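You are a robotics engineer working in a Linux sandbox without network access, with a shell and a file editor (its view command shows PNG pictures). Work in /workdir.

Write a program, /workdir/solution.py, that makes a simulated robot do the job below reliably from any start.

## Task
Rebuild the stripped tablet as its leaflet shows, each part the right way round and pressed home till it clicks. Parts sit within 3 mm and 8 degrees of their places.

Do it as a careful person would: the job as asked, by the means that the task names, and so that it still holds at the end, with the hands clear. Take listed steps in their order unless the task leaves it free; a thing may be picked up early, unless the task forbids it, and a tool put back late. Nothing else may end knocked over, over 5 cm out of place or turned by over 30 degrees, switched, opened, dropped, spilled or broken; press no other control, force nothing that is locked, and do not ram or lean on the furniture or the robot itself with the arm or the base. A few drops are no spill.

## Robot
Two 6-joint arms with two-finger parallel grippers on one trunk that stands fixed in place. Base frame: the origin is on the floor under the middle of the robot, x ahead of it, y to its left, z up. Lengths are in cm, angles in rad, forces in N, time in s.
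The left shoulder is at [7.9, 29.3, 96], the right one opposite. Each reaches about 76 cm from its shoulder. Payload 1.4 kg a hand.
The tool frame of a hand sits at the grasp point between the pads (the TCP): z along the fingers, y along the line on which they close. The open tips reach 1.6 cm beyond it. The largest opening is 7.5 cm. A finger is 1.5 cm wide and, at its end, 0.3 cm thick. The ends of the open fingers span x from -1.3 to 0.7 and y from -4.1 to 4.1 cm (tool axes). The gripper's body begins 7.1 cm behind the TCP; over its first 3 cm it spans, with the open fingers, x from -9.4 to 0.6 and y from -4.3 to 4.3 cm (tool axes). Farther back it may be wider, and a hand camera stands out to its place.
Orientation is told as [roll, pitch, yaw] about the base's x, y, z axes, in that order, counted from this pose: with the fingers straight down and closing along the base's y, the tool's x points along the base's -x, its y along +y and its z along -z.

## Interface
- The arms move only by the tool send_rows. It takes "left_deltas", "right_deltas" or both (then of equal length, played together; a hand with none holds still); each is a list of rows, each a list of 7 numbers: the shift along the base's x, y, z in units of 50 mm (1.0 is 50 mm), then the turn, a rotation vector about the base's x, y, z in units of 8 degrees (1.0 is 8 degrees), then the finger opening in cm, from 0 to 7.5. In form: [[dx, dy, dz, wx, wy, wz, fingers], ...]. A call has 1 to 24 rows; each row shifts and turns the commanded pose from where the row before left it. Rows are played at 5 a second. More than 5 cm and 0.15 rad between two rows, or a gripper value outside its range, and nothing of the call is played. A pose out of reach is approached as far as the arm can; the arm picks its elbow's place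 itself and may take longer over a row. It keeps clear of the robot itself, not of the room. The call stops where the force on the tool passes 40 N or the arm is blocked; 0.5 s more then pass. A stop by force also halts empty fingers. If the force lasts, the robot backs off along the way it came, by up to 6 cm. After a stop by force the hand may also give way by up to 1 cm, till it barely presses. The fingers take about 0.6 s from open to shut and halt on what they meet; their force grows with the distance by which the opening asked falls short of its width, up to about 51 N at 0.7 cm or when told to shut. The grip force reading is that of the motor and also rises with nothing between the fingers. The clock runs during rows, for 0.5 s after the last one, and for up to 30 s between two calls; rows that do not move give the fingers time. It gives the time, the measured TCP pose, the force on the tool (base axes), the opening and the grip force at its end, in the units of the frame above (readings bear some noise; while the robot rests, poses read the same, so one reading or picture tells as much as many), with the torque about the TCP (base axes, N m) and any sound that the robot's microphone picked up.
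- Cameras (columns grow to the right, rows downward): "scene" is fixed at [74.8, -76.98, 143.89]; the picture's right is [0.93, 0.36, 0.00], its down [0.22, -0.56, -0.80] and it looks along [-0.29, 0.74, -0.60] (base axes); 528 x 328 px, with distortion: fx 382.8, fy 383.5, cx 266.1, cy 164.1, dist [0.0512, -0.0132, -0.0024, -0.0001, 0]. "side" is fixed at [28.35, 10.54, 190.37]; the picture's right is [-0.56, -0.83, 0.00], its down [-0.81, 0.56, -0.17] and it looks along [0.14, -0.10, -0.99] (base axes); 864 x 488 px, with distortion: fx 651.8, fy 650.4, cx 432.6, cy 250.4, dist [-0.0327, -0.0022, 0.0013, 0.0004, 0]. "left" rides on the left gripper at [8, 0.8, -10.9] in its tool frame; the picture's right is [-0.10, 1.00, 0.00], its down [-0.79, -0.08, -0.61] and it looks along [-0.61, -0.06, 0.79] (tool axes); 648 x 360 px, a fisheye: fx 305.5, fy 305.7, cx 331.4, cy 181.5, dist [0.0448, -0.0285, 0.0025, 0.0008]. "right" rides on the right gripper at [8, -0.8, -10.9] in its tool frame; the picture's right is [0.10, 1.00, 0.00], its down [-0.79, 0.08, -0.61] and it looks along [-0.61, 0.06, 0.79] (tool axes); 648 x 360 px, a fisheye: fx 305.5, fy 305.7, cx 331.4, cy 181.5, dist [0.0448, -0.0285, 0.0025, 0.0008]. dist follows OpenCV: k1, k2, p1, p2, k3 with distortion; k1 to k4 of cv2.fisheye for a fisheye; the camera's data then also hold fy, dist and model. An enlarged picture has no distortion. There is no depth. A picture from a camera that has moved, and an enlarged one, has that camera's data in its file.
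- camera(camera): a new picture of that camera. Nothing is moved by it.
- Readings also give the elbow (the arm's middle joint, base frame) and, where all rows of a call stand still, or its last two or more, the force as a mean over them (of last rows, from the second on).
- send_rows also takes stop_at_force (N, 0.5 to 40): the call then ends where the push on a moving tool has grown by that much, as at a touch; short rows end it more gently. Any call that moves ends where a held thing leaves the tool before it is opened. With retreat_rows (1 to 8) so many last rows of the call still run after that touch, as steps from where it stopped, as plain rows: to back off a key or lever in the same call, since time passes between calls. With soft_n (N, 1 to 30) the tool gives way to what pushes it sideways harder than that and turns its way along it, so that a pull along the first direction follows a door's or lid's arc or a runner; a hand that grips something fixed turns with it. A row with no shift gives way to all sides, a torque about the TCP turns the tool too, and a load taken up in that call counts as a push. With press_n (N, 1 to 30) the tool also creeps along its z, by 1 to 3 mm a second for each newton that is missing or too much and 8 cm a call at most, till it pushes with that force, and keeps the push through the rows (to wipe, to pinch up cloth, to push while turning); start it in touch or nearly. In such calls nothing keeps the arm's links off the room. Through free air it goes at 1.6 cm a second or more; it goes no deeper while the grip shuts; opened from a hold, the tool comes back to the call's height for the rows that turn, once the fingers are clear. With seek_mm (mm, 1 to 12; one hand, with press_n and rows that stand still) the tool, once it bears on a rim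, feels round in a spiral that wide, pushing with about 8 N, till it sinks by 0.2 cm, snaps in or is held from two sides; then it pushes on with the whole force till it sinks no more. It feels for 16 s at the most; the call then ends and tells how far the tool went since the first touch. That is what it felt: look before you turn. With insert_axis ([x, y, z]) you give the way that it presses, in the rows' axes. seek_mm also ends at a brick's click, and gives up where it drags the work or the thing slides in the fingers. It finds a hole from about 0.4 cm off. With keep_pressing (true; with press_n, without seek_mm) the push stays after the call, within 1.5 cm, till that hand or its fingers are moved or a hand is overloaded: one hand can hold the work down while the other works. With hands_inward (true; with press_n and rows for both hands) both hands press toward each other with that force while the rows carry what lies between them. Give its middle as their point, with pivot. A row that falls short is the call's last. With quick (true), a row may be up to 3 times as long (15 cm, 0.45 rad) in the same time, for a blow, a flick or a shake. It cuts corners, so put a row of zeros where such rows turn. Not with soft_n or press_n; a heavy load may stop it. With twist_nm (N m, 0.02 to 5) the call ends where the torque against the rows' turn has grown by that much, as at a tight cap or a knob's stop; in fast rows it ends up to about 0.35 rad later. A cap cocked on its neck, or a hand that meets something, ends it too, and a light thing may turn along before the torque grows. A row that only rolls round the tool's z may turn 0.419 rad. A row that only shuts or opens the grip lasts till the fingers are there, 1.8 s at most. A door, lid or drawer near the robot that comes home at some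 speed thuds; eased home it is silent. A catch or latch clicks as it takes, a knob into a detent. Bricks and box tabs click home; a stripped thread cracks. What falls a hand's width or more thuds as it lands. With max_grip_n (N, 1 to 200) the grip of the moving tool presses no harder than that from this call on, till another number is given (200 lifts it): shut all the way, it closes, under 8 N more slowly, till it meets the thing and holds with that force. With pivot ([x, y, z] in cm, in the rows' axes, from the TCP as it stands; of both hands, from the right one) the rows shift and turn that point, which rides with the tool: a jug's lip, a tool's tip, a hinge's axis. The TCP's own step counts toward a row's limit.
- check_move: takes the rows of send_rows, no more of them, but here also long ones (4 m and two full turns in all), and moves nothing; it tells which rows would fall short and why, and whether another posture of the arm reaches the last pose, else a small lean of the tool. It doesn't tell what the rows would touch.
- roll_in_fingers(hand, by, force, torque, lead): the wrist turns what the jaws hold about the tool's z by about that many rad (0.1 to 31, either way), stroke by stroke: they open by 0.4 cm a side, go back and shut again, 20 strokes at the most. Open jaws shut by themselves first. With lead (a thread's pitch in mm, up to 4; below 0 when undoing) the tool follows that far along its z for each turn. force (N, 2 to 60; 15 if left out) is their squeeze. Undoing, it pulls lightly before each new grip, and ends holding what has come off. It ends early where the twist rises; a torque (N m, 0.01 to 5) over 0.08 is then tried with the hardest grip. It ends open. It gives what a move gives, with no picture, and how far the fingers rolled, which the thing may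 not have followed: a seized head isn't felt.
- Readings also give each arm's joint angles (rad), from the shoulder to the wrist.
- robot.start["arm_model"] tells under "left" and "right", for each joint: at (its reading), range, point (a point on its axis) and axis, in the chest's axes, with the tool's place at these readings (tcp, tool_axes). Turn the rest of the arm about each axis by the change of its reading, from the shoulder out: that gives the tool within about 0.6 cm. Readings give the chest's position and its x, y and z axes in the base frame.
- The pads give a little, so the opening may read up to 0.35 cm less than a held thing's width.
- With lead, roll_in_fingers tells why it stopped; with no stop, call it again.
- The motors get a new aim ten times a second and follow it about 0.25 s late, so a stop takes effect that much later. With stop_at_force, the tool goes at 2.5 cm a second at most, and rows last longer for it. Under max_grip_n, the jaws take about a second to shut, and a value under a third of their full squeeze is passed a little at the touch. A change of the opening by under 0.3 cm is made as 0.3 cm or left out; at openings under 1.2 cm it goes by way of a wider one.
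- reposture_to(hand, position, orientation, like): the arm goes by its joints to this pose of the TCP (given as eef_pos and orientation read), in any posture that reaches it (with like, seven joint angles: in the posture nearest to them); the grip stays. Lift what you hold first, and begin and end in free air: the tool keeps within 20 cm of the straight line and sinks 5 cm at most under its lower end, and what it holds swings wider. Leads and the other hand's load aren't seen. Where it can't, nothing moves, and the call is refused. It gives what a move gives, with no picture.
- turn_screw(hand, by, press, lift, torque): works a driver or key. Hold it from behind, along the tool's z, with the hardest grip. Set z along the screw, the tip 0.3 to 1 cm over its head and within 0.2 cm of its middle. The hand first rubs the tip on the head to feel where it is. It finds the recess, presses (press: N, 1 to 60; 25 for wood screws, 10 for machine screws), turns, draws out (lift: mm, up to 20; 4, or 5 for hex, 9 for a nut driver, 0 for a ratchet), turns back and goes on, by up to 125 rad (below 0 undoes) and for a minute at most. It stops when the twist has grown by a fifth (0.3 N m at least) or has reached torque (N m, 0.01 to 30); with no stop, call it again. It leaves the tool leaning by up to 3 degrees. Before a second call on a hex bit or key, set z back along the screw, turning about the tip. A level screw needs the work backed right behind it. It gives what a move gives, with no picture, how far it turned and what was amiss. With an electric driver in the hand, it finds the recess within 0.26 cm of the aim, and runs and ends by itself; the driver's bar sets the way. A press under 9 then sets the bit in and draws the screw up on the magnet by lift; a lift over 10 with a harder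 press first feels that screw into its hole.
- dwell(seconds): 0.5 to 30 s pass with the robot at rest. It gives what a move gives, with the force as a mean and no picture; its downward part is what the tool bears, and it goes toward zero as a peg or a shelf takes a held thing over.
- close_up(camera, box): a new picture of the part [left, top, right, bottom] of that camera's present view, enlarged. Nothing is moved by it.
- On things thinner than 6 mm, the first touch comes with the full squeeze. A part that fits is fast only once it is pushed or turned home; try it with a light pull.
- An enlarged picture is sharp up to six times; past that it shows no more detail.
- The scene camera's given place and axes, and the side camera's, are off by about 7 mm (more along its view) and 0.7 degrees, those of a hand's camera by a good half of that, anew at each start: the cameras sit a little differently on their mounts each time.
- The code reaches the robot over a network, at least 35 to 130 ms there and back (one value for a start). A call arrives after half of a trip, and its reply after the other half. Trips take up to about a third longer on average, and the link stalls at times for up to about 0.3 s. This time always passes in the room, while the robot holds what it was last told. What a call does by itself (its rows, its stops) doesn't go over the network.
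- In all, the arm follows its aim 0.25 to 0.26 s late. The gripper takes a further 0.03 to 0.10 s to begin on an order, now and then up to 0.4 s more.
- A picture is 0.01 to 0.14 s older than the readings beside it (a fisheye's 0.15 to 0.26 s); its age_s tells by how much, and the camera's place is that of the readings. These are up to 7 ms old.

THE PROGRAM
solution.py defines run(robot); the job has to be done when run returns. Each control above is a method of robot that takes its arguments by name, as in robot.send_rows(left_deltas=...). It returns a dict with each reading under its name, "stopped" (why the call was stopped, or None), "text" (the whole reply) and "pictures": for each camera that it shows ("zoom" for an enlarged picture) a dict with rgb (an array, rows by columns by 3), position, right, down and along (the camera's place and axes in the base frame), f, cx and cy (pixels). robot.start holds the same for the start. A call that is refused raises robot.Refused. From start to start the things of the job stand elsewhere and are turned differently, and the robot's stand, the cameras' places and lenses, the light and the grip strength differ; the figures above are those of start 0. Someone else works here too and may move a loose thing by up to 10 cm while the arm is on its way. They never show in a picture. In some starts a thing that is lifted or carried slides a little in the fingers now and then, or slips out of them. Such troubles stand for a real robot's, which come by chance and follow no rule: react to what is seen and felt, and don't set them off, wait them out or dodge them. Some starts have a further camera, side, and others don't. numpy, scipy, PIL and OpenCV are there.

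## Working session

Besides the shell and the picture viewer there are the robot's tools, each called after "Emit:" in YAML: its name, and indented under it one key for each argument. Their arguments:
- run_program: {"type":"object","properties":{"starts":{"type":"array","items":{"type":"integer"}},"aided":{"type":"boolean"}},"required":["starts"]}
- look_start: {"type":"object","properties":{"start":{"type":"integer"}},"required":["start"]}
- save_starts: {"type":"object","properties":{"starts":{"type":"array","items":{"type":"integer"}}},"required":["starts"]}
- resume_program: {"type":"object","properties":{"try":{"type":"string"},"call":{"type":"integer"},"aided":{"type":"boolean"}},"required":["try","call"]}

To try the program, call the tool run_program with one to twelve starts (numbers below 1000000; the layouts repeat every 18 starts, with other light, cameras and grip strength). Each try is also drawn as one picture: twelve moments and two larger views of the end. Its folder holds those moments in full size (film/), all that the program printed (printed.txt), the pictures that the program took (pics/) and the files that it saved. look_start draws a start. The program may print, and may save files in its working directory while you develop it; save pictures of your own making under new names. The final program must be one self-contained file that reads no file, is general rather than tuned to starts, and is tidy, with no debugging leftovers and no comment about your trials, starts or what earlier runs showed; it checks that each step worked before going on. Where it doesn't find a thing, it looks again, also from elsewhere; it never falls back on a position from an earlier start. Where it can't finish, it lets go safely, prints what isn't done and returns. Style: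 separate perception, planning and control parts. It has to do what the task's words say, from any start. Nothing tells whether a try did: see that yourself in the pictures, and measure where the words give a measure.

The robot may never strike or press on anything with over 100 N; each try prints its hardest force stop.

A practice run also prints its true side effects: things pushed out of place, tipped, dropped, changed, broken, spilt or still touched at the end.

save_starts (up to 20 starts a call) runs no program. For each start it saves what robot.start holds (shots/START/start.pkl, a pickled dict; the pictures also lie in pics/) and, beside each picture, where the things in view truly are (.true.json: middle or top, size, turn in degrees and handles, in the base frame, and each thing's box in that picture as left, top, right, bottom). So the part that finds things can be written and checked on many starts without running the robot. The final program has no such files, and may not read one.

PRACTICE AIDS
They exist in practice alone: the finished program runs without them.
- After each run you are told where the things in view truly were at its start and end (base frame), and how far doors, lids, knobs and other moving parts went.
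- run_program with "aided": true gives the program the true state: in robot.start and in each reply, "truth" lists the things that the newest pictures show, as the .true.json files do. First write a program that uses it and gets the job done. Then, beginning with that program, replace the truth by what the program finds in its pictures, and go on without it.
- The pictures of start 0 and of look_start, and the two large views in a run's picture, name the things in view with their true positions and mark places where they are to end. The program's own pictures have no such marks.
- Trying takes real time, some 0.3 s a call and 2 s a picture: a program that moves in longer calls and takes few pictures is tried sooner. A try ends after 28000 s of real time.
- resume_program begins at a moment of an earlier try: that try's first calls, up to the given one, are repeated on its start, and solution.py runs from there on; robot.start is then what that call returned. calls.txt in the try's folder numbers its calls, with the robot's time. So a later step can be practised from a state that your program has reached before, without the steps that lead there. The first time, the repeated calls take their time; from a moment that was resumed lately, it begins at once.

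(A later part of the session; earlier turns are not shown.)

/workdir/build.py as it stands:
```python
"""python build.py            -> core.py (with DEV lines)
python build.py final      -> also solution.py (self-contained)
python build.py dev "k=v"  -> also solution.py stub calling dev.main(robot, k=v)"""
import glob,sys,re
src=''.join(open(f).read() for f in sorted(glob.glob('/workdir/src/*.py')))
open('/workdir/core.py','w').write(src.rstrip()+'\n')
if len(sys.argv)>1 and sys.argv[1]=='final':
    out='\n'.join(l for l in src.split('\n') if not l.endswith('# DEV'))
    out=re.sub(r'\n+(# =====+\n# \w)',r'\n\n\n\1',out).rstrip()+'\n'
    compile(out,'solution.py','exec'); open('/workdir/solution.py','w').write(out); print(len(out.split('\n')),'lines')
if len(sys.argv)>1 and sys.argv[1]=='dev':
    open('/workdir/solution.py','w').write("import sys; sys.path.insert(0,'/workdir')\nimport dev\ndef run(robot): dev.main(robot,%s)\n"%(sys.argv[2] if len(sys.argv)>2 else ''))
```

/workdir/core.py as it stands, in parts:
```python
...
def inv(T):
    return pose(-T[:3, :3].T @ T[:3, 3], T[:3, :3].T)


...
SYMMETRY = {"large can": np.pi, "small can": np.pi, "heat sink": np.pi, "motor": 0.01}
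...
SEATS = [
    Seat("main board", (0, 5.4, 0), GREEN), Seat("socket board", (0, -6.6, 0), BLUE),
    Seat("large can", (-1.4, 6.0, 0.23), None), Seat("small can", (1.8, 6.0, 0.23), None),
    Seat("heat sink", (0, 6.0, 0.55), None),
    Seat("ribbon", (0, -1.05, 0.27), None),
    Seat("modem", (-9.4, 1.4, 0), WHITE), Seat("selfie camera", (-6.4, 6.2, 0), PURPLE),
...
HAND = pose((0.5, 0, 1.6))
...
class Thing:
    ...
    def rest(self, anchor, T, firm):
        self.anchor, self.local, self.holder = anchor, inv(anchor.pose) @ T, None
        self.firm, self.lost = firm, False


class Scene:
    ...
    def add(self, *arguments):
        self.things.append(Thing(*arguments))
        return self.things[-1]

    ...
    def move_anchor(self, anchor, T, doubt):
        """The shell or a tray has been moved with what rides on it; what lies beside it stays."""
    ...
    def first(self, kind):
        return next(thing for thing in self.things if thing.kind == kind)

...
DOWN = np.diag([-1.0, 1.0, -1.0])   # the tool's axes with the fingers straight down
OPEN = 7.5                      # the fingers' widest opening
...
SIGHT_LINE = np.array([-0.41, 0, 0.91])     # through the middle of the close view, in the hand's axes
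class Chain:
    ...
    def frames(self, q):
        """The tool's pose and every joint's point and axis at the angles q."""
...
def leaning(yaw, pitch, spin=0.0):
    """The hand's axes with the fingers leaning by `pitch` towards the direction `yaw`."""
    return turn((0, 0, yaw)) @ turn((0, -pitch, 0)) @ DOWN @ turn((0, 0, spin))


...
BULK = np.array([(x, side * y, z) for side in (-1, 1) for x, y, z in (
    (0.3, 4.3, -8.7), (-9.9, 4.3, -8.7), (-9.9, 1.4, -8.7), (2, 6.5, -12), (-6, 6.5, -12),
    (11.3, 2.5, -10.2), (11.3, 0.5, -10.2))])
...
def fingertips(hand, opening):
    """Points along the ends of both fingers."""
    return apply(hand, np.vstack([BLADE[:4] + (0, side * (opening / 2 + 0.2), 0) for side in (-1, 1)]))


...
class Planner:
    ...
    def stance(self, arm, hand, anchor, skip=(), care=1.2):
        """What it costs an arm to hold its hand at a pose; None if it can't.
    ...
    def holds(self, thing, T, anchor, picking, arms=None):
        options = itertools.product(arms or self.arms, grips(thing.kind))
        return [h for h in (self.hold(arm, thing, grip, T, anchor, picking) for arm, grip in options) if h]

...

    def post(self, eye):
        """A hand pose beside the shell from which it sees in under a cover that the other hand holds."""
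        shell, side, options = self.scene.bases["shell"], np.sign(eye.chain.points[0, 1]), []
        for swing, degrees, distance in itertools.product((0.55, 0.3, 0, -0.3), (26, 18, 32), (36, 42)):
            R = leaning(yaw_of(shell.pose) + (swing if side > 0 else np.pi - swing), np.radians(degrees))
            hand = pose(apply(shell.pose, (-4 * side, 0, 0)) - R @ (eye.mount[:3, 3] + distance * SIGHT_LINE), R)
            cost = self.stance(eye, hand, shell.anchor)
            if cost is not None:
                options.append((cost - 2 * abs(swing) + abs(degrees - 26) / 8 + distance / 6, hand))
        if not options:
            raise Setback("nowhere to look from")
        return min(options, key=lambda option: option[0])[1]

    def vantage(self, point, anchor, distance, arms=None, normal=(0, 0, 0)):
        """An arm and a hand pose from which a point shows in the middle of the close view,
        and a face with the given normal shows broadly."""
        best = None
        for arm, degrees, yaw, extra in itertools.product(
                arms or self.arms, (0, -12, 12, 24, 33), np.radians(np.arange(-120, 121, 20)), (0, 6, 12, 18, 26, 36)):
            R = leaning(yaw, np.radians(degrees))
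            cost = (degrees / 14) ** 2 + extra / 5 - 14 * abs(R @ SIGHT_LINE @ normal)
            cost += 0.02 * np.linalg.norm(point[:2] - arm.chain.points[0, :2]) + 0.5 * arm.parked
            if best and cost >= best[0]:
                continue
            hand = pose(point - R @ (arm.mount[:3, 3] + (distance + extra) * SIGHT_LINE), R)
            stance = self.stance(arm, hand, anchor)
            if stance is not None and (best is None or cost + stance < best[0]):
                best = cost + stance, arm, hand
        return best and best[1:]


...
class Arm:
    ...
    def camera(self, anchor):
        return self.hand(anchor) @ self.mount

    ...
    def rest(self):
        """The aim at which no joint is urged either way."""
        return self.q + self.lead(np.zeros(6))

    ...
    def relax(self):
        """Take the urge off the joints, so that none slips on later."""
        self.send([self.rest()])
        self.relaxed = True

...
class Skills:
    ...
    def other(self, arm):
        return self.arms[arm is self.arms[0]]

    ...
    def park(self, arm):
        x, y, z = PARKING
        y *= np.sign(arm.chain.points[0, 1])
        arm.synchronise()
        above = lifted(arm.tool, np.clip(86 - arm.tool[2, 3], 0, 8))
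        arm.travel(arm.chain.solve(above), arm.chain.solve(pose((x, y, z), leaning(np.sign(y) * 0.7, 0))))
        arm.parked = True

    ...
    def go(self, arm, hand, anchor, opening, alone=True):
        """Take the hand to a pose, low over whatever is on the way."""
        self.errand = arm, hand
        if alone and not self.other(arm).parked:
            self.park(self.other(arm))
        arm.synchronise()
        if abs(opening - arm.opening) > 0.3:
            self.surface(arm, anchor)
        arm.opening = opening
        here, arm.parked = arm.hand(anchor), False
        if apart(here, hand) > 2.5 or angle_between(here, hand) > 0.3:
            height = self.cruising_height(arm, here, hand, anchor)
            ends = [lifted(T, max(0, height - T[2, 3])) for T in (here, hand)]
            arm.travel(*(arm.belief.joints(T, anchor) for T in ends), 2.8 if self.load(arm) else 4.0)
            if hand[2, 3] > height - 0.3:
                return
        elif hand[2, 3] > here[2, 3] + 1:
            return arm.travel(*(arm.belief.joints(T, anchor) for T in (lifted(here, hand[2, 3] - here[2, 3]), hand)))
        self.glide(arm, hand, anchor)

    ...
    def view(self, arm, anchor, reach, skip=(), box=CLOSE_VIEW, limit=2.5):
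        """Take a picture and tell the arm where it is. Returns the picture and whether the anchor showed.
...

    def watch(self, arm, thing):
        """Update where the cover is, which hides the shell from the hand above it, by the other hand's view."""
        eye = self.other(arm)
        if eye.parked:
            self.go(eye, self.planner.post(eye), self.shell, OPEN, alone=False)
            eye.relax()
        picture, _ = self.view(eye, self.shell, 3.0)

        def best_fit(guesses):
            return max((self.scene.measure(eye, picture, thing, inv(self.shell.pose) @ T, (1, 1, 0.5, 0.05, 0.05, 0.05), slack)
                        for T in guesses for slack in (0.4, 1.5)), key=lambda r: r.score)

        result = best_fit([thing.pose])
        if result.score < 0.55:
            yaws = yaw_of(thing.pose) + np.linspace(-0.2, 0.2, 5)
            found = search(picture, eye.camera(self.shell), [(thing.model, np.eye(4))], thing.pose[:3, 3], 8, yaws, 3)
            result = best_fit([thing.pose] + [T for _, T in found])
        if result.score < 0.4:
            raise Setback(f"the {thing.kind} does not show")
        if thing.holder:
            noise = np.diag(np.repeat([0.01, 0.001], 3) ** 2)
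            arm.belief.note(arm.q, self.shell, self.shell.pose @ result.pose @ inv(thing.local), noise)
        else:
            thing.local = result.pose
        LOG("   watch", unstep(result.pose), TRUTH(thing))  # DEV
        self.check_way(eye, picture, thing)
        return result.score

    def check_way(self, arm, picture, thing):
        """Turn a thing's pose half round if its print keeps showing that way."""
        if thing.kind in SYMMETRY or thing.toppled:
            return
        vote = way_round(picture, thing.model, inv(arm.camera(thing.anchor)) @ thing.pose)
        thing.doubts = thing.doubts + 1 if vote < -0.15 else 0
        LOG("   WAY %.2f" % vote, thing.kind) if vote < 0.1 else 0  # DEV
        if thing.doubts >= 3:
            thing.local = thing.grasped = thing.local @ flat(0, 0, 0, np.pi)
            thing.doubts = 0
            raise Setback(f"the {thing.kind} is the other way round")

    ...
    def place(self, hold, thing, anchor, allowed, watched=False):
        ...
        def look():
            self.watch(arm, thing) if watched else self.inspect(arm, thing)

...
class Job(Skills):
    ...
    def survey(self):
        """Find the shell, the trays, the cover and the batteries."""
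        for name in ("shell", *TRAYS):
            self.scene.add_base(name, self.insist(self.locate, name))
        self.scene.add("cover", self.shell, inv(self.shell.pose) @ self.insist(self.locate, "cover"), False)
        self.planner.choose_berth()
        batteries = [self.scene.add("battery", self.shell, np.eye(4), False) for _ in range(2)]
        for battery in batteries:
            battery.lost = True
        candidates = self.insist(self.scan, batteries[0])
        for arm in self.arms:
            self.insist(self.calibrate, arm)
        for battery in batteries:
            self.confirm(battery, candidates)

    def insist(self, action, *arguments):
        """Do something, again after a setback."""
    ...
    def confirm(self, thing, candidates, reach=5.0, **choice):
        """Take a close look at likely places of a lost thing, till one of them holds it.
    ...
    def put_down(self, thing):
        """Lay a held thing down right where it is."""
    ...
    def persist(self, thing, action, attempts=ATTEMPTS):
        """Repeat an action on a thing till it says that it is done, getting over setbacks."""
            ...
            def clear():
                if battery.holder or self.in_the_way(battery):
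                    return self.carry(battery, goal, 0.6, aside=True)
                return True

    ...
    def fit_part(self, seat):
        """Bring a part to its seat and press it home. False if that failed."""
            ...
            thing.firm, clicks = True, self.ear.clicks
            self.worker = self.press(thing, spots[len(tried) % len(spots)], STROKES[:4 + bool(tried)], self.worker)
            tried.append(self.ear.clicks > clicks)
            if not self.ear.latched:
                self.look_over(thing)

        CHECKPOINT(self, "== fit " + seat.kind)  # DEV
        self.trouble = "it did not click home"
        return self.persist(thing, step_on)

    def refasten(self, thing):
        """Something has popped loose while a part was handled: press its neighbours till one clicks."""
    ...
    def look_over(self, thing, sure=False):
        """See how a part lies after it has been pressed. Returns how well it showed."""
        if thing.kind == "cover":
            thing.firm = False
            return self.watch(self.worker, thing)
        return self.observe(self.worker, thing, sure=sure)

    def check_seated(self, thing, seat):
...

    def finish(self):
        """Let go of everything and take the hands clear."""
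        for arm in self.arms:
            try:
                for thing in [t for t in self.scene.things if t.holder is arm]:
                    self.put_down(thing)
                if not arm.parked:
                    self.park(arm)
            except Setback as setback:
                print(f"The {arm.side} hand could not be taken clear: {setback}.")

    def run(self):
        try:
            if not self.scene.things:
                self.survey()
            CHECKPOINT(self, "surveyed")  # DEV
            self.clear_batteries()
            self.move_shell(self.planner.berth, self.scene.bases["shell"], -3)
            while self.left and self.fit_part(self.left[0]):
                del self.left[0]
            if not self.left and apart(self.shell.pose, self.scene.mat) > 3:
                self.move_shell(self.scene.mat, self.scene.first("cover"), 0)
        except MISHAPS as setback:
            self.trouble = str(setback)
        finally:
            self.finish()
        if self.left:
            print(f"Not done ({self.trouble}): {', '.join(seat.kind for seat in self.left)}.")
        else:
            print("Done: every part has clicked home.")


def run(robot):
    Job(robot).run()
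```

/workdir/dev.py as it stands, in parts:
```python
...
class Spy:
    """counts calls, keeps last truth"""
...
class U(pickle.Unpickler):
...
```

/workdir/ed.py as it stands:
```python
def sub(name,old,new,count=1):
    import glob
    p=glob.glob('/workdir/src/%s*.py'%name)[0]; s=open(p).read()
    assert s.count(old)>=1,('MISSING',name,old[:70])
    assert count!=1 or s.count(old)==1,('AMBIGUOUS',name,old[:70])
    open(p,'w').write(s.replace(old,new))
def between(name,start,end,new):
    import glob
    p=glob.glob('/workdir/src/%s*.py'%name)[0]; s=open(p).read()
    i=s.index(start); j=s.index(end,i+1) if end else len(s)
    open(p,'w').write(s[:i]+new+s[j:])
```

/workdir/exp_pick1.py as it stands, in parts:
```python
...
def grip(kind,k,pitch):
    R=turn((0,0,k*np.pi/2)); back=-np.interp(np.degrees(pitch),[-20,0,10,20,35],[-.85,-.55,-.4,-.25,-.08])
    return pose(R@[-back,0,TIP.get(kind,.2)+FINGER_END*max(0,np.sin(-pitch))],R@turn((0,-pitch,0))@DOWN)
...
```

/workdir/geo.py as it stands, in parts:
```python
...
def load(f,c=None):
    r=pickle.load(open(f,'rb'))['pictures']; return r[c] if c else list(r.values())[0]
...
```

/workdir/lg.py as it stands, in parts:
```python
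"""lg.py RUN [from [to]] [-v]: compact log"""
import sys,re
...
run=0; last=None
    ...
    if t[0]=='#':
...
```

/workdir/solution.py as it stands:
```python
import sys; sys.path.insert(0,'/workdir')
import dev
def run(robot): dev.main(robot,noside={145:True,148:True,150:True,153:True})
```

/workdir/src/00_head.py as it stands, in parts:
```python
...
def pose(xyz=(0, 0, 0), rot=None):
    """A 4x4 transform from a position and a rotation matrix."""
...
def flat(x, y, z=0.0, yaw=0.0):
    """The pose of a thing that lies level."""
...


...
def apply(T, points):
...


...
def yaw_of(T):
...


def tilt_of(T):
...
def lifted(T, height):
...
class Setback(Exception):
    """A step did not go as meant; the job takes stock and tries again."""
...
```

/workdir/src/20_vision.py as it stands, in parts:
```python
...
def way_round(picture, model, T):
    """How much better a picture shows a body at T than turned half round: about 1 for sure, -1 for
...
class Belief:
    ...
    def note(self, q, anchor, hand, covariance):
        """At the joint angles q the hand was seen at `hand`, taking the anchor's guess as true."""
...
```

```bash
cd /workdir; cat dev.py; ls runs/047_start146/ck | tail -5; sed -n '1436,1446p' runs/047_start146/calls.txt | cut -c1-150
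```

```text
import core,pickle,time,os,traceback,shutil
from core import *
np.set_printoptions(precision=3,suppress=True,linewidth=200)
N=[0]; SPY=[None]; T0=time.time()
NAMES={'tablet main board':'main board','tablet socket board':'socket board','large shield can':'large can','small shield can':'small can','copper heat sink':'heat sink','tablet ribbon':'ribbon','vibration motor':'motor','tablet speaker':'speaker','tablet battery':'battery'}
def log(*a):
    s=SPY[0]
    with open('log.txt','a') as f: print('%4d %6.1f'%(s.n,s.clock) if s else '',*a,file=f)
def trace(tag,arm,picture,group,context,result):
    if not hasattr(picture,'n'):
        N[0]+=1; picture.n=N[0]
    key={id(m):k for k,m in MODELS.items()}
    os.makedirs('tr',exist_ok=True)
    f='tr/%04d.pkl'%picture.n
    if not os.path.exists(f):
        pickle.dump(dict(jpg=cv2.imencode('.jpg',picture.rgb.astype(np.uint8),[1,90,cv2.IMWRITE_JPEG_SAMPLING_FACTOR,cv2.IMWRITE_JPEG_SAMPLING_FACTOR_444])[1],f=picture.f,c=picture.c,lens=picture.lens,dist=picture.dist,told=picture.told,mount=arm.mount if arm else None,width=arm.width if arm else None,side=arm.side if arm else None,q=arm.q if arm else None),open(f,'wb'))
    pickle.dump((tag,[(key[id(m)],T) for m,T in group],[(key[id(m)],T) for m,T in context],result.score),open(f,'ab'))
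    log('        #%d %s %.2f %d'%(picture.n,tag,result.score,result.count))
def motion(arm,before,aims):
    with open('arm.pkl','ab') as f: pickle.dump((SPY[0].n,arm.side,before,np.array(aims),arm.q,arm.play.copy(),arm.width),f)
def report(job,thing,home):
    s=SPY[0]; txt=str(unstep(inv(home)@thing.pose))
    c=[t for t in s.truth or [] if NAMES.get(t['name'],t['name']).split()[-1] in thing.kind and np.hypot(*(np.array(t['centre'][:2])-home[:2,3]))<2]
    return txt+' '+' '.join('TRUE %s %s yaw %s tilt %s z %s'%(t['name'],t['centre'],t['yaw'],t['tilt'],t['foot_top_z']) for t in c)
def truth(thing):
    t={k:v for x in SPY[0].truth or [] for k in ('cover','shell') for v in [x] if k in x['name']}
    return ' '.join('%s %s %s %s %s'%(k,v['centre'],v['yaw'],v['tilt'],v['foot_top_z']) for k,v in t.items())
class Spy:
    """counts calls, keeps last truth"""
    def __init__(s,robot): s.r=robot; s.n=0; s.truth=robot.start.get('truth'); s.start=robot.start; s.Refused=robot.Refused; s.clock=0; s.pics=0; SPY[0]=s
    def __getattr__(s,name):
        f=getattr(s.r,name)
        def g(**k):
            s.n+=1; s.pics+=name in('close_up','camera')
            r=f(**k); s.truth=r.get('truth') or s.truth; s.clock=float(r['text'].split('clock:')[1].split()[0]) if 'clock:' in r['text'] else s.clock; s.last=r
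            if r.get('stopped'): log('   STOPPED',name,r['stopped'])
            return r
        return g
class P(pickle.Pickler):
    def persistent_id(s,o):
        if isinstance(o,Spy): return 'spy'
        if isinstance(o,Model): return next(k for k,m in MODELS.items() if m is o)
class U(pickle.Unpickler):
    def find_class(s,m,n): return Job if n=='Dropper' else super().find_class(m,n)
    def persistent_load(s,k): return SPY[0] if k=='spy' else MODELS[k]
def checkpoint(job,name):
    os.makedirs('ck',exist_ok=True); s=SPY[0]
    with open('ck/%d.pkl'%s.n,'wb') as f: P(f).dump((job,s.n,N[0]))
    log('CHECKPOINT',s.n,name,'pics %d real %.0fs cpu %.0fs'%(s.pics,time.time()-T0,time.process_time()))
def main(robot,only=None,resume=None,noside=False,hook=None):
    """only: indexes of SEATS to do; resume: (run, call)"""
    robot=Spy(robot); core.TRACE=trace; core.MOTION=motion; core.LOG=log; core.REPORT=report; core.TRUTH=truth; core.CHECKPOINT=checkpoint
    shutil.copy('/workdir/core.py','core_used.txt')
    num=int(os.getcwd().split('start')[-1].split('/')[0]) if 'start' in os.getcwd() else -1
    only,resume,noside,hook=(v.get(num) if isinstance(v,dict) else v for v in (only,resume,noside,hook))
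    if noside: robot.start['pictures'].pop('side',None)
    try:
        if resume:
            job,robot.n,N[0]=U(open('/workdir/runs/%s/ck/%d.pkl'%resume,'rb')).load()
            job.__dict__.setdefault('oddities',[])
            for t in job.scene.things: t.__dict__.setdefault('haunts',[])
        else: job=Job(robot)
        if only is not None: job.left=[s for k,s in enumerate(SEATS) if k in only and s in job.left]
        if hook: exec(open('/workdir/'+hook).read(),dict(globals(),job=job,robot=robot))
        else: job.run()
    except Exception:
        log(traceback.format_exc()); print(traceback.format_exc()[-400:])
    print('calls %d pics %d clock %.0f real %.0f cpu %.0f'%(robot.n,robot.pics,robot.clock,time.time()-T0,time.process_time()))
706.pkl
752.pkl
782.pkl
835.pkl
918.pkl
1436 2093.8 s close_up
1437 2096.2 s send_rows
1438 2097.0 s send_rows
1439 2097.1 s close_up
1440 2098.5 s send_rows
1441 2100.9 s send_rows
1442 2102.0 s send_rows
1443 2102.1 s close_up
1444 2104.4 s send_rows
1445 2105.2 s reposture_to
1446 2109.6 s send_rows
```

```bash
cd /workdir; cat > hk_cover.py <<'E'
# exercise the later press spots with the right hand: the first presses are too light to click
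import types
orig=job.press; count=[0]
def press(thing,spot,forces,prefer,orig=orig,count=count,job=job):
    count[0]+=1
    log('   TESTPRESS',count[0],spot)
    if count[0]<=3: return orig(thing,spot,(6,),job.arms[1])
    return orig(thing,spot,forces,prefer)
job.press=press
import core
core.CHECKPOINT=lambda *a:None
job.run()
E
python build.py dev "resume=('047_start146',1372),hook='hk_cover.py'"
```

```text
(no output)
```

Emit:
resume_program:
  try: "047_start146"
  call: 1372
  aided: true

```text
start 146: the program ran to its end; ended at 2445 s after 302 calls; force stops 1, the hardest at 40 N; side effects: none; picture: runs/048_start146/film.png
truly, at the start (base frame, cm): tablet main board middle [58.3, -27.3, 75.6], turned -102.0 degrees; tablet socket board middle [56.3, -36.9, 75.7], turned -102.0 degrees; large shield can middle [52.7, -22.6, 75.5], turned -102.0 degrees; small shield can middle [51.6, -27.7, 75.5], turned -102.0 degrees; copper heat sink middle [50.3, -34.3, 75.5], turned -102.0 degrees; tablet ribbon middle [65.5, -43.6, 75.6], turned -102.0 degrees; rear camera middle [48.1, 37.8, 75.8], turned -107.0 degrees; selfie camera middle [46.9, 33.8, 75.7], turned -107.0 degrees; modem middle [48.9, -41.0, 75.6], turned -102.0 degrees; headphone socket middle [45.7, 29.6, 75.7], turned -107.0 degrees; vibration motor middle [55.2, -42.7, 75.6], turned -102.0 degrees; antenna middle [44.2, 24.6, 75.7], turned -107.0 degrees; antenna middle [50.1, 24.5, 75.7], turned -107.0 degrees; tablet speaker middle [53.1, 34.4, 75.8], turned -107.0 degrees; tablet speaker middle [51.7, 29.6, 75.8], turned -107.0 degrees; tablet battery middle [44.4, -16.7, 74.5], turned -90.0 degrees
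truly, at the end (base frame, cm): tablet main board middle [62.4, -1.8, 74.7], turned -89.0 degrees; tablet socket board middle [50.4, -1.9, 74.8], turned -89.0 degrees; large shield can middle [62.9, -0.3, 75.0], turned -89.0 degrees; small shield can middle [63.0, -3.5, 75.0], turned -89.0 degrees; copper heat sink middle [63.0, -1.7, 75.3], turned -89.0 degrees; tablet ribbon middle [55.8, -1.9, 75.0], turned -90.0 degrees; rear camera middle [62.4, 7.4, 74.9], turned -89.0 degrees; selfie camera middle [63.1, 4.6, 74.8], turned -89.0 degrees; modem middle [58.2, 7.6, 74.8], turned -89.0 degrees; headphone socket middle [57.3, -12.4, 74.9], turned -89.0 degrees; vibration motor middle [56.1, -10.3, 74.8], turned -74.0 degrees; antenna middle [60.7, -11.4, 74.8], turned -89.0 degrees; antenna middle [63.7, -9.1, 74.8], turned -89.0 degrees; tablet speaker middle [52.1, -11.1, 74.9], turned -89.0 degrees; tablet speaker middle [51.8, 7.3, 74.9], turned -89.0 degrees; tablet battery middle [55.8, -5.9, 74.9], turned -89.0 degrees
Done: every part has clicked home.
calls 1674 pics 68 clock 2445 real 1911 cpu 69
```

```bash
cd /workdir; python lg.py 048_start146 | grep -v "WAY 0.00\|servo" | cut -c1-230 | head -90
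```

```text
1372 shell at [2.345 -10.17 0. 0. 0. 0.033]
1372 slide shell right spot [-0. -3. 0.02] shift [1.157 2.352 0.] pitch 10
1383 went [0.295 1.14 -0.101] hand turned [-0.038 0.041 0.005] lag [0.03 0.066 -0.006 -0.15 -0.059 0.028]
1384 went [0.299 1.267 -0.102] hand turned [-0.035 0.039 -0.001] lag [0.036 0.063 -0.005 -0.199 -0.065 0.034]
1385 went [1.365 3.005 -0.013] hand turned [0.011 -0.014 0.001] lag [0.028 0.058 0.003 -0.184 -0.066 0.027]
1389 SETBACK the shell or a tray has moved
1389 shell at [0.258 -8.893 0. 0. 0. 0.016]
1389 haul 5.2 against inf [-10.5 0. 0.]
1389 slide cover left spot [0. -6.7 0.88] shift [-10.5 0. 0.] pitch 34
1403 went [-11.095 0.228 -0.632] hand turned [0.002 0.019 0.016] lag [0.008 0.013 0.041 0.115 -0.016 0.031]
1404 went [-12.002 0.32 -1.189] hand turned [0.006 0.051 0.017] lag [0.007 0.007 0.023 0.086 -0.023 0.015]
1405 went [-11.933 0.271 -1.163] hand turned [0.006 0.049 0.015] lag [0.006 0.002 0.005 0.059 -0.031 -0.]
1410 dragged to [66.355 26.973 73.971] yaw -88 tilt 0
1410 haul 3.1 against 4.6 [-1.5 2.598 0.]
1410 route left cost 4.6 + 0.1 pitch 34 at [-0. -1.136 1.9] w 2.4 open 3.4 4.359999999999999 final tilt 0.00
1440 closed w 2.36 tips at [-0.055 -0.985 1.698]
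1445 SLID [-0.017 0.022 -0.13 -0.013 -0.013 -0.012]
1451 watch [0.033 -0.314 5.623 -0.012 0.001 -0.001] 
1453 watch [-0.163 -0.457 0.874 -0.011 0.008 -0.011] 
1456 watch [-0.14 -0.414 1.024 -0.009 0.006 -0.01] 
1458 watch [-0.005 -0.071 1.146 0.004 -0.001 -0.002] 
1460 watch [0.093 0.084 1.222 0.01 -0.005 -0.001] 
1462 watch [0.127 0.122 1.242 0.012 -0.006 -0.001] 
1464 watch [0.176 0.181 1.275 0.013 -0.008 -0.001] 
1466 watch [0.197 0.224 1.297 0.015 -0.008 -0.003] 
1468 watch [0.305 0.329 1.353 0.019 -0.012 -0.002] 
1471 watch [-0.048 -0.005 0.242 0.004 0.004 -0.001] 
1471 landed [-0.048 -0.006 0.002 0.003 0.004 -0.001] gap -0.07 drop 0.00
1475 watch [-0.045 -0.008 0.231 0.001 0.002 -0.001] 
1475 lies [-0.045 -0.008 -0.009 0.001 0.002 -0.001]
1475 TESTPRESS 1 (0, 0)
1487 pushed 6 lag 4.1 tip [0.11 -0.067 3.258]
1495 watch [-0.075 -0.174 0.3 -0.001 0. -0.002] 
1495 route right cost 0.5 + 0.1 pitch 20 at [-0. -0.25 1.9] w 2.4 open 3.4 4.359999999999999 final tilt 0.00
1512 closed w 2.36 tips at [0.003 -0.264 1.783]
1522 watch [0.205 -0.26 5.209 -0.009 -0.008 -0.005] 
1524 watch [0.18 -0.217 0.826 -0.01 -0.009 -0.005] 
1529 watch [0.038 0.012 1.399 0.002 -0.002 -0.005] 
1532 watch [0.167 -0.166 0.846 -0.008 -0.009 -0.005] 
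1536 watch [0.066 -0.009 1.274 0. -0.004 -0.005] 
1539 watch [0.056 0.001 1.303 0.001 -0.003 -0.006] 
1541 watch [-0.163 0.282 1.325 0.011 0.004 -0.] 
1543 watch [-0.254 0.434 1.317 0.017 0.008 -0.] 
1546 watch [-0.053 0.126 0.428 0.002 -0.002 -0.] 
1546 landed [-0.053 0.125 0.188 0.001 -0.002 -0.] gap 0.16 drop 0.00
1549 watch [0.027 0.01 0.269 -0.003 -0.005 -0.001] 
1549 landed [0.027 0.011 0.03 -0.003 -0.005 -0.001] gap -0.05 drop 0.00
1553 watch [0.037 0.024 0.22 0.003 -0.002 -0.] 
1553 lies [0.037 0.024 -0.02 0.003 -0.002 -0.]
1553 TESTPRESS 2 (0, 0)
1566 pushed 6 lag 3.8 tip [-0.039 0.053 3.158]
1573 watch [0.014 0.041 0.239 0.003 -0.002 -0.] 
1573 TESTPRESS 3 (-8, -3)
1587 pushed 6 lag 4.4 tip [-8.059 -2.979 0.806]
1595 watch [-0.012 0.058 0.24 0.002 -0.002 -0.003] 
1595 TESTPRESS 4 (8, 3)
1607 pushed 12 lag 6.4 tip [8.254 2.752 0.697]
1608 pushed 18 lag 9.1 tip [8.223 2.734 0.685]
1609 pushed 24 lag 11.7 tip [8.204 2.739 0.679]
1610 STOPPED send_rows stopped in row 5 (right hand): the arm was blocked (hand on something outside); the commanded pose is now the measured one
1616 watch [0.033 0.026 0.213 0.002 -0.002 -0.009] 
1616 TESTPRESS 5 (0, 0)
1629 pushed 12 lag 7.2 tip [0. 0.093 3.138]
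1630 pushed 18 lag 10.1 tip [-0.001 0.102 3.125]
1631 pushed 24 lag 12.9 tip [-0. 0.084 2.976]
1639 watch [0.036 0.042 0.087 0.003 -0.002 -0.005] 
1639 DONE cover [0.036 0.042 -0.043 0.003 -0.002 -0.005] 
1639 shell at [0.258 -8.893 0. 0. 0. 0.016]
1639 slide cover right spot [-0. 0. 3.11] shift [4.997 0.173 0.] pitch 20
1650 went [4.361 0.418 -0.333] hand turned [0.001 0.024 0.014] lag [-0.03 0.07 0.003 -0.07 0.081 -0.014]
1654 SETBACK the shell or a tray has moved
1654 shell at [-0.204 -4.965 0. 0. 0. 0.009]
1654 slide cover right spot [-0. 0. 3.11] shift [4.967 -0.177 0.] pitch 20
1666 went [4.069 0.144 -0.267] hand turned [-0.005 0.03 0.005] lag [-0.037 0.083 0.01 -0.035 -0.005 -0.028]
1667 went [4.351 0.061 -0.233] hand turned [-0.003 0.026 0.015] lag [-0.041 0.075 0.026 -0.066 0.009 -0.022]
1671 SETBACK the shell or a tray has moved
1671 shell at [-0.306 -1.236 0. 0. 0. 0.022]
```

```bash
cd /workdir; cat > e43.py <<'E'
from ed import *
# the batteries are found before anything is moved
sub('60','''        for battery in batteries:
            self.confirm(battery, candidates)
''','''        for battery in batteries:
            if not self.confirm(battery, candidates):
                self.insist(self.find, battery)
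''')
sub('60','''        return self.persist(thing, step_on)

    def refasten''','''        return self.persist(thing, step_on) or thing.lost and not all(t.lost for t in spare) and self.fit_part(seat)

    def refasten''')
# the cover is looked over by the hand that pressed it
sub('60','''            thing.firm = False
            return self.watch(self.worker, thing)
''','''            thing.firm = False
            self.take_post(self.worker, True)
            return self.watch(self.worker, thing)
''')
between('60','    def finish(self):','    def run(self):','''    def finish(self):
        """Let go of everything and take the hands clear."""
        for arm in self.arms * 2:
            with contextlib.suppress(Setback):
                if self.load(arm):
                    self.put_down(self.load(arm))
                if not arm.parked:
                    self.park(arm)
        for arm in self.arms:
            if not arm.parked:
                print(f"The {arm.side} hand could not be taken clear.")

''')
sub('50','''        if alone and not self.other(arm).parked:
            self.park(self.other(arm))
''','''        if alone and not self.other(arm).parked:
            try:
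                self.park(self.other(arm))
            except Setback:     # this arm may be in its way
                self.park(arm)
                raise
''')
sub('50','''    def watch(self, arm, thing):
        """Update where the cover is, which hides the shell from the hand above it, by the other hand's view."""
        eye = self.other(arm)
        if eye.parked:
            self.go(eye, self.planner.post(eye), self.shell, OPEN, alone=False)
            eye.relax()
        picture, _ = self.view(eye, self.shell, 3.0)
''','''    def take_post(self, eye, alone):
        """Take a hand to where it sees the cover and the shell under it."""
        self.go(eye, self.planner.post(eye, self.other(eye)), self.shell, OPEN, alone)
        eye.relax()

    def watch(self, eye, thing):
        """Update where the cover is, which hides the shell from a hand above it, by a view from the side."""
        if eye.parked:
            self.take_post(eye, False)
        picture, _ = self.view(eye, self.shell, 3.0)
''')
sub('50','''            arm.belief.note(arm.q, self.shell, self.shell.pose @ result.pose @ inv(thing.local), noise)''',
'''            thing.holder.belief.note(thing.holder.q, self.shell, self.shell.pose @ result.pose @ inv(thing.local), noise)''')
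sub('50','self.watch(arm, thing) if watched','self.watch(self.other(arm), thing) if watched',2)
sub('50','''        if thing.kind in SYMMETRY or thing.toppled:
            return
        vote = way_round(picture, thing.model, inv(arm.camera(thing.anchor)) @ thing.pose)
''','''        T = inv(arm.camera(thing.anchor)) @ thing.pose
        if thing.kind in SYMMETRY or thing.toppled or thing.kind == "cover" and T[2, 3] < 27:
            return      # from near by, the marks in the cover's corners are out of sight
        vote = way_round(picture, thing.model, T)
''')
between('35','    def post(self, eye):','    def vantage(','''    def post(self, eye, other):
        """A hand pose beside the shell, clear of the other arm, from which it sees in under the cover."""
        shell, side, options = self.scene.bases["shell"], np.sign(eye.chain.points[0, 1]), []
        tool, joints, _ = other.chain.frames(other.q)
        taken = np.vstack([apply(tool @ HAND, BULK), np.linspace(joints[2], joints[3], 6), joints[4:]])
        for swing, degrees, distance in itertools.product((0.55, 0.3, 0, -0.3), (26, 18, 32), (36, 42, 48)):
            R = leaning(yaw_of(shell.pose) + (swing if side > 0 else np.pi - swing), np.radians(degrees))
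            hand = pose(apply(shell.pose, (-4 * side, 0, 0)) - R @ (eye.mount[:3, 3] + distance * SIGHT_LINE), R)
            cost = self.stance(eye, hand, shell.anchor)
            if cost is not None:
                outline = np.vstack([apply(hand, BULK), fingertips(hand, OPEN)])
                cost += max(0, 9 - np.linalg.norm(outline[:, None] - taken, axis=2).min())
                options.append((cost - 2 * abs(swing) + abs(degrees - 26) / 8 + distance / 6, hand))
        if not options:
            raise Setback("nowhere to look from")
        return min(options, key=lambda option: option[0])[1]

''')
E
python e43.py && python build.py && cat > t71.py <<'E'
import dev,pickle,numpy as np
from dev import *
class R: start={}; Refused=Exception
Spy(R())
job,n,_=U(open('runs/047_start146/ck/1372.pkl','rb')).load()
pl,sc=job.planner,job.scene
cover=sc.first('cover')
for x,y in ((2.3,-10.2),(5.1,-5.9),(0,0)):
    sc.move_anchor(job.shell,sc.mat@flat(x,y,0,0.06),0.3)
    cover.rest(job.shell,flat(66.3,26.8,74.0,-np.pi/2),False)
    home=job.home(SEATS[-1])
    for arm in job.arms:
        eye=job.other(arm)
        hs=sorted(pl.holds(cover,home,job.shell,False,[arm]),key=lambda h:h.cost+h.grip.cost)
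        seen=set()
        for h in hs:
            key=(round(yaw_of(h.grip.hand),1),int(np.degrees(tilt_of(h.grip.hand@pose(rot=DOWN))))//15)
            if key in seen: continue
            seen.add(key)
            arm.q=arm.belief.joints(lifted(home@h.grip.hand,5),job.shell)
            post=pl.post(eye,arm)
            tool, joints, _ = arm.chain.frames(arm.q)
            taken = np.vstack([apply(tool @ HAND, BULK), np.linspace(joints[2], joints[3], 6), joints[4:]])
            outline = np.vstack([apply(post, BULK), fingertips(post, OPEN)])
            print((x,y),arm.side,key,'cost %.1f'%(h.cost+h.grip.cost),'post',(post[:3,3]-job.shell.pose[:3,3]).round(1),'gap %.1f'%np.linalg.norm(outline[:, None] - taken, axis=2).min(), 'cam z %.1f'%(inv(post@eye.mount)@home)[2,3])
E
python t71.py
```

```text
(2.3, -10.2) left (np.float64(1.6), 1) cost 1.3 post [ -7.4 -17.4  14.9] gap 9.3 cam z 38.0
(2.3, -10.2) left (np.float64(0.0), 1) cost 2.1 post [ -7.4 -17.4  14.9] gap 11.4 cam z 38.0
(2.3, -10.2) left (np.float64(1.6), 2) cost 4.3 post [ -7.4 -17.4  14.9] gap 8.9 cam z 38.0
(2.3, -10.2) left (np.float64(0.0), 2) cost 4.8 post [ -7.4 -17.4  14.9] gap 12.0 cam z 38.0
(2.3, -10.2) right (np.float64(1.6), 0) cost 0.1 post [-9.7 15.8 14.9] gap 11.2 cam z 38.0
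(2.3, -10.2) right (np.float64(1.6), 1) cost 0.5 post [-9.7 15.8 14.9] gap 11.2 cam z 38.0
(2.3, -10.2) right (np.float64(3.1), 0) cost 0.7 post [-9.7 15.8 14.9] gap 11.1 cam z 38.0
(2.3, -10.2) right (np.float64(3.1), 1) cost 1.1 post [-9.7 15.8 14.9] gap 11.2 cam z 38.0
(2.3, -10.2) right (np.float64(0.0), 0) cost 3.1 post [-9.7 15.8 14.9] gap 9.0 cam z 38.0
(2.3, -10.2) right (np.float64(0.0), 1) cost 3.6 post [-9.7 15.8 14.9] gap 9.2 cam z 38.0
(2.3, -10.2) right (np.float64(1.6), 2) cost 4.3 post [-9.7 15.8 14.9] gap 9.6 cam z 38.0
(2.3, -10.2) right (np.float64(3.1), 2) cost 4.9 post [-9.7 15.8 14.9] gap 12.3 cam z 38.0
(5.1, -5.9) left (np.float64(1.6), 2) cost 5.9 post [ -3.8 -18.9  14.9] gap 10.1 cam z 38.3
(5.1, -5.9) right (np.float64(1.6), 1) cost 0.5 post [-9.7 15.8 14.9] gap 11.2 cam z 38.0
(5.1, -5.9) right (np.float64(0.0), 0) cost 1.8 post [-9.7 15.8 14.9] gap 8.9 cam z 38.0
(5.1, -5.9) right (np.float64(3.1), 1) cost 2.2 post [-9.7 15.8 14.9] gap 11.6 cam z 38.0
(5.1, -5.9) right (np.float64(1.6), 0) cost 2.3 post [-9.7 15.8 14.9] gap 10.5 cam z 38.0
(5.1, -5.9) right (np.float64(0.0), 1) cost 3.3 post [-9.7 15.8 14.9] gap 9.1 cam z 38.0
(5.1, -5.9) right (np.float64(1.6), 2) cost 4.2 post [-9.7 15.8 14.9] gap 9.6 cam z 38.0
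(5.1, -5.9) right (np.float64(3.1), 2) cost 4.9 post [-9.7 15.8 14.9] gap 12.2 cam z 38.0
(0, 0) left (np.float64(1.6), 2) cost 6.8 post [ -8.1 -18.8  13.2] gap 9.4 cam z 38.2
(0, 0) right (np.float64(1.6), 1) cost 4.5 post [-9.7 15.8 14.9] gap 9.4 cam z 38.0
(0, 0) right (np.float64(1.6), 2) cost 4.6 post [-9.7 15.8 14.9] gap 9.3 cam z 38.0
```

```bash
cd /workdir; python build.py dev "resume=('047_start146',1372),hook='hk_cover.py'"
```

```text
(no output)
```

Emit:
resume_program:
  try: "047_start146"
  call: 1372
  aided: true

```text
start 146: the program ran to its end; ended at 2303 s after 207 calls; force stops 0; side effects: none; picture: runs/049_start146/film.png
truly, at the start (base frame, cm): tablet main board middle [58.3, -27.3, 75.6], turned -102.0 degrees; tablet socket board middle [56.3, -36.9, 75.7], turned -102.0 degrees; large shield can middle [52.7, -22.6, 75.5], turned -102.0 degrees; small shield can middle [51.6, -27.7, 75.5], turned -102.0 degrees; copper heat sink middle [50.3, -34.3, 75.5], turned -102.0 degrees; tablet ribbon middle [65.5, -43.6, 75.6], turned -102.0 degrees; rear camera middle [48.1, 37.8, 75.8], turned -107.0 degrees; selfie camera middle [46.9, 33.8, 75.7], turned -107.0 degrees; modem middle [48.9, -41.0, 75.6], turned -102.0 degrees; headphone socket middle [45.7, 29.6, 75.7], turned -107.0 degrees; vibration motor middle [55.2, -42.7, 75.6], turned -102.0 degrees; antenna middle [44.2, 24.6, 75.7], turned -107.0 degrees; antenna middle [50.1, 24.5, 75.7], turned -107.0 degrees; tablet speaker middle [53.1, 34.4, 75.8], turned -107.0 degrees; tablet speaker middle [51.7, 29.6, 75.8], turned -107.0 degrees; tablet battery middle [44.4, -16.7, 74.5], turned -90.0 degrees
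truly, at the end (base frame, cm): tablet main board middle [61.6, -1.9, 74.7], turned -89.0 degrees; tablet socket board middle [49.6, -2.0, 74.8], turned -89.0 degrees; copper heat sink middle [62.2, -1.9, 75.3], turned -89.0 degrees; tablet ribbon middle [55.0, -2.0, 75.0], turned -90.0 degrees; rear camera middle [61.7, 7.3, 74.9], turned -89.0 degrees; selfie camera middle [62.3, 4.5, 74.8], turned -89.0 degrees; modem middle [57.5, 7.5, 74.8], turned -90.0 degrees; tablet speaker middle [51.3, -11.2, 74.9], turned -89.0 degrees; tablet speaker middle [51.1, 7.2, 74.9], turned -89.0 degrees; tablet battery middle [55.0, -6.0, 74.9], turned -90.0 degrees; tablet battery middle [54.9, 2.0, 74.9], turned -89.0 degrees; tablet back middle [56.2, -2.0, 76.3], turned -89.0 degrees; small module board middle [49.2, 30.0, 74.8], turned -107.0 degrees; red lead middle [52.3, -64.0, 74.2]; large module board middle [60.9, -33.8, 74.8], turned -102.0 degrees
Done: every part has clicked home.
calls 1579 pics 44 clock 2303 real 274 cpu 41
```

```bash
cd /workdir; python lg.py 049_start146 | grep -v "WAY 0.00\|servo" | cut -c1-200 | sed -n '/TESTPRESS 1/,$p' | head -40; cp -r src src_050; python build.py dev "noside={153+18:True,156:True,159:True,162:True}"
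```

```text
1461 TESTPRESS 1 (0, 0)
1473 pushed 6 lag 3.7 tip [0.154 -0.194 3.136]
1480 watch [-0.056 0.032 0.169 0.001 -0. -0.] 
1480 TESTPRESS 2 (-8, -3)
1492 pushed 6 lag 4.3 tip [-8.046 -2.866 0.763]
1502 watch [-0.064 0.058 0.174 0.001 -0.001 -0.001] 
1502 TESTPRESS 3 (8, 3)
1512 pushed 6 lag 3.9 tip [8.177 2.652 0.843]
1523 watch [-0.063 0.059 0.198 0.002 0. 0.001] 
1523 TESTPRESS 4 (0, 0)
1534 pushed 12 lag 6.8 tip [0.113 -0.168 3.108]
1535 pushed 18 lag 9.6 tip [0.147 -0.154 3.109]
1536 pushed 24 lag 12.1 tip [0.166 -0.186 2.973]
1543 watch [-0.032 0.025 0.085 0.001 0. 0.001] 
1543 DONE cover [-0.032 0.025 -0.045 0.001 0. 0.001] 
1543 shell at [0.244 -9.109 0. 0. 0. 0.016]
1543 slide cover right spot [-0. 0. 3.11] shift [4.997 0.161 0.] pitch 20
1553 went [3.948 0.254 -0.361] hand turned [0.002 0.041 0.011] lag [-0.029 0.073 -0.001 -0.081 0.089 -0.016]
1554 went [3.997 0.242 -0.344] hand turned [0.002 0.041 0.013] lag [-0.032 0.063 0.008 -0.117 0.11 -0.011]
1555 went [4.673 0.192 -0.241] hand turned [0.004 0.016 0.006] lag [-0.031 0.055 0.014 -0.128 0.122 -0.008]
1560 SETBACK the shell or a tray has moved
1560 shell at [-0.141 -5.751 0. 0. 0. 0.011]
1560 slide cover right spot [-0. 0. 3.11] shift [4.999 -0.095 0.] pitch 20
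1569 went [4.058 0.04 -0.383] hand turned [-0.007 0.03 0.012] lag [-0.035 0.083 -0.007 -0.047 0.083 -0.006]
1570 went [4.275 0.037 -0.39] hand turned [-0.006 0.03 0.011] lag [-0.039 0.064 0.023 -0.087 0.091 -0.002]
1571 went [6.051 -0.701 -0.358] hand turned [-0.009 -0.029 -0.012] lag [-0.029 0.051 0.031 -0.06 0.072 0.003]
1576 SETBACK the shell or a tray has moved
1576 shell at [-0.152 -2.057 0. 0. 0. 0.024]
```

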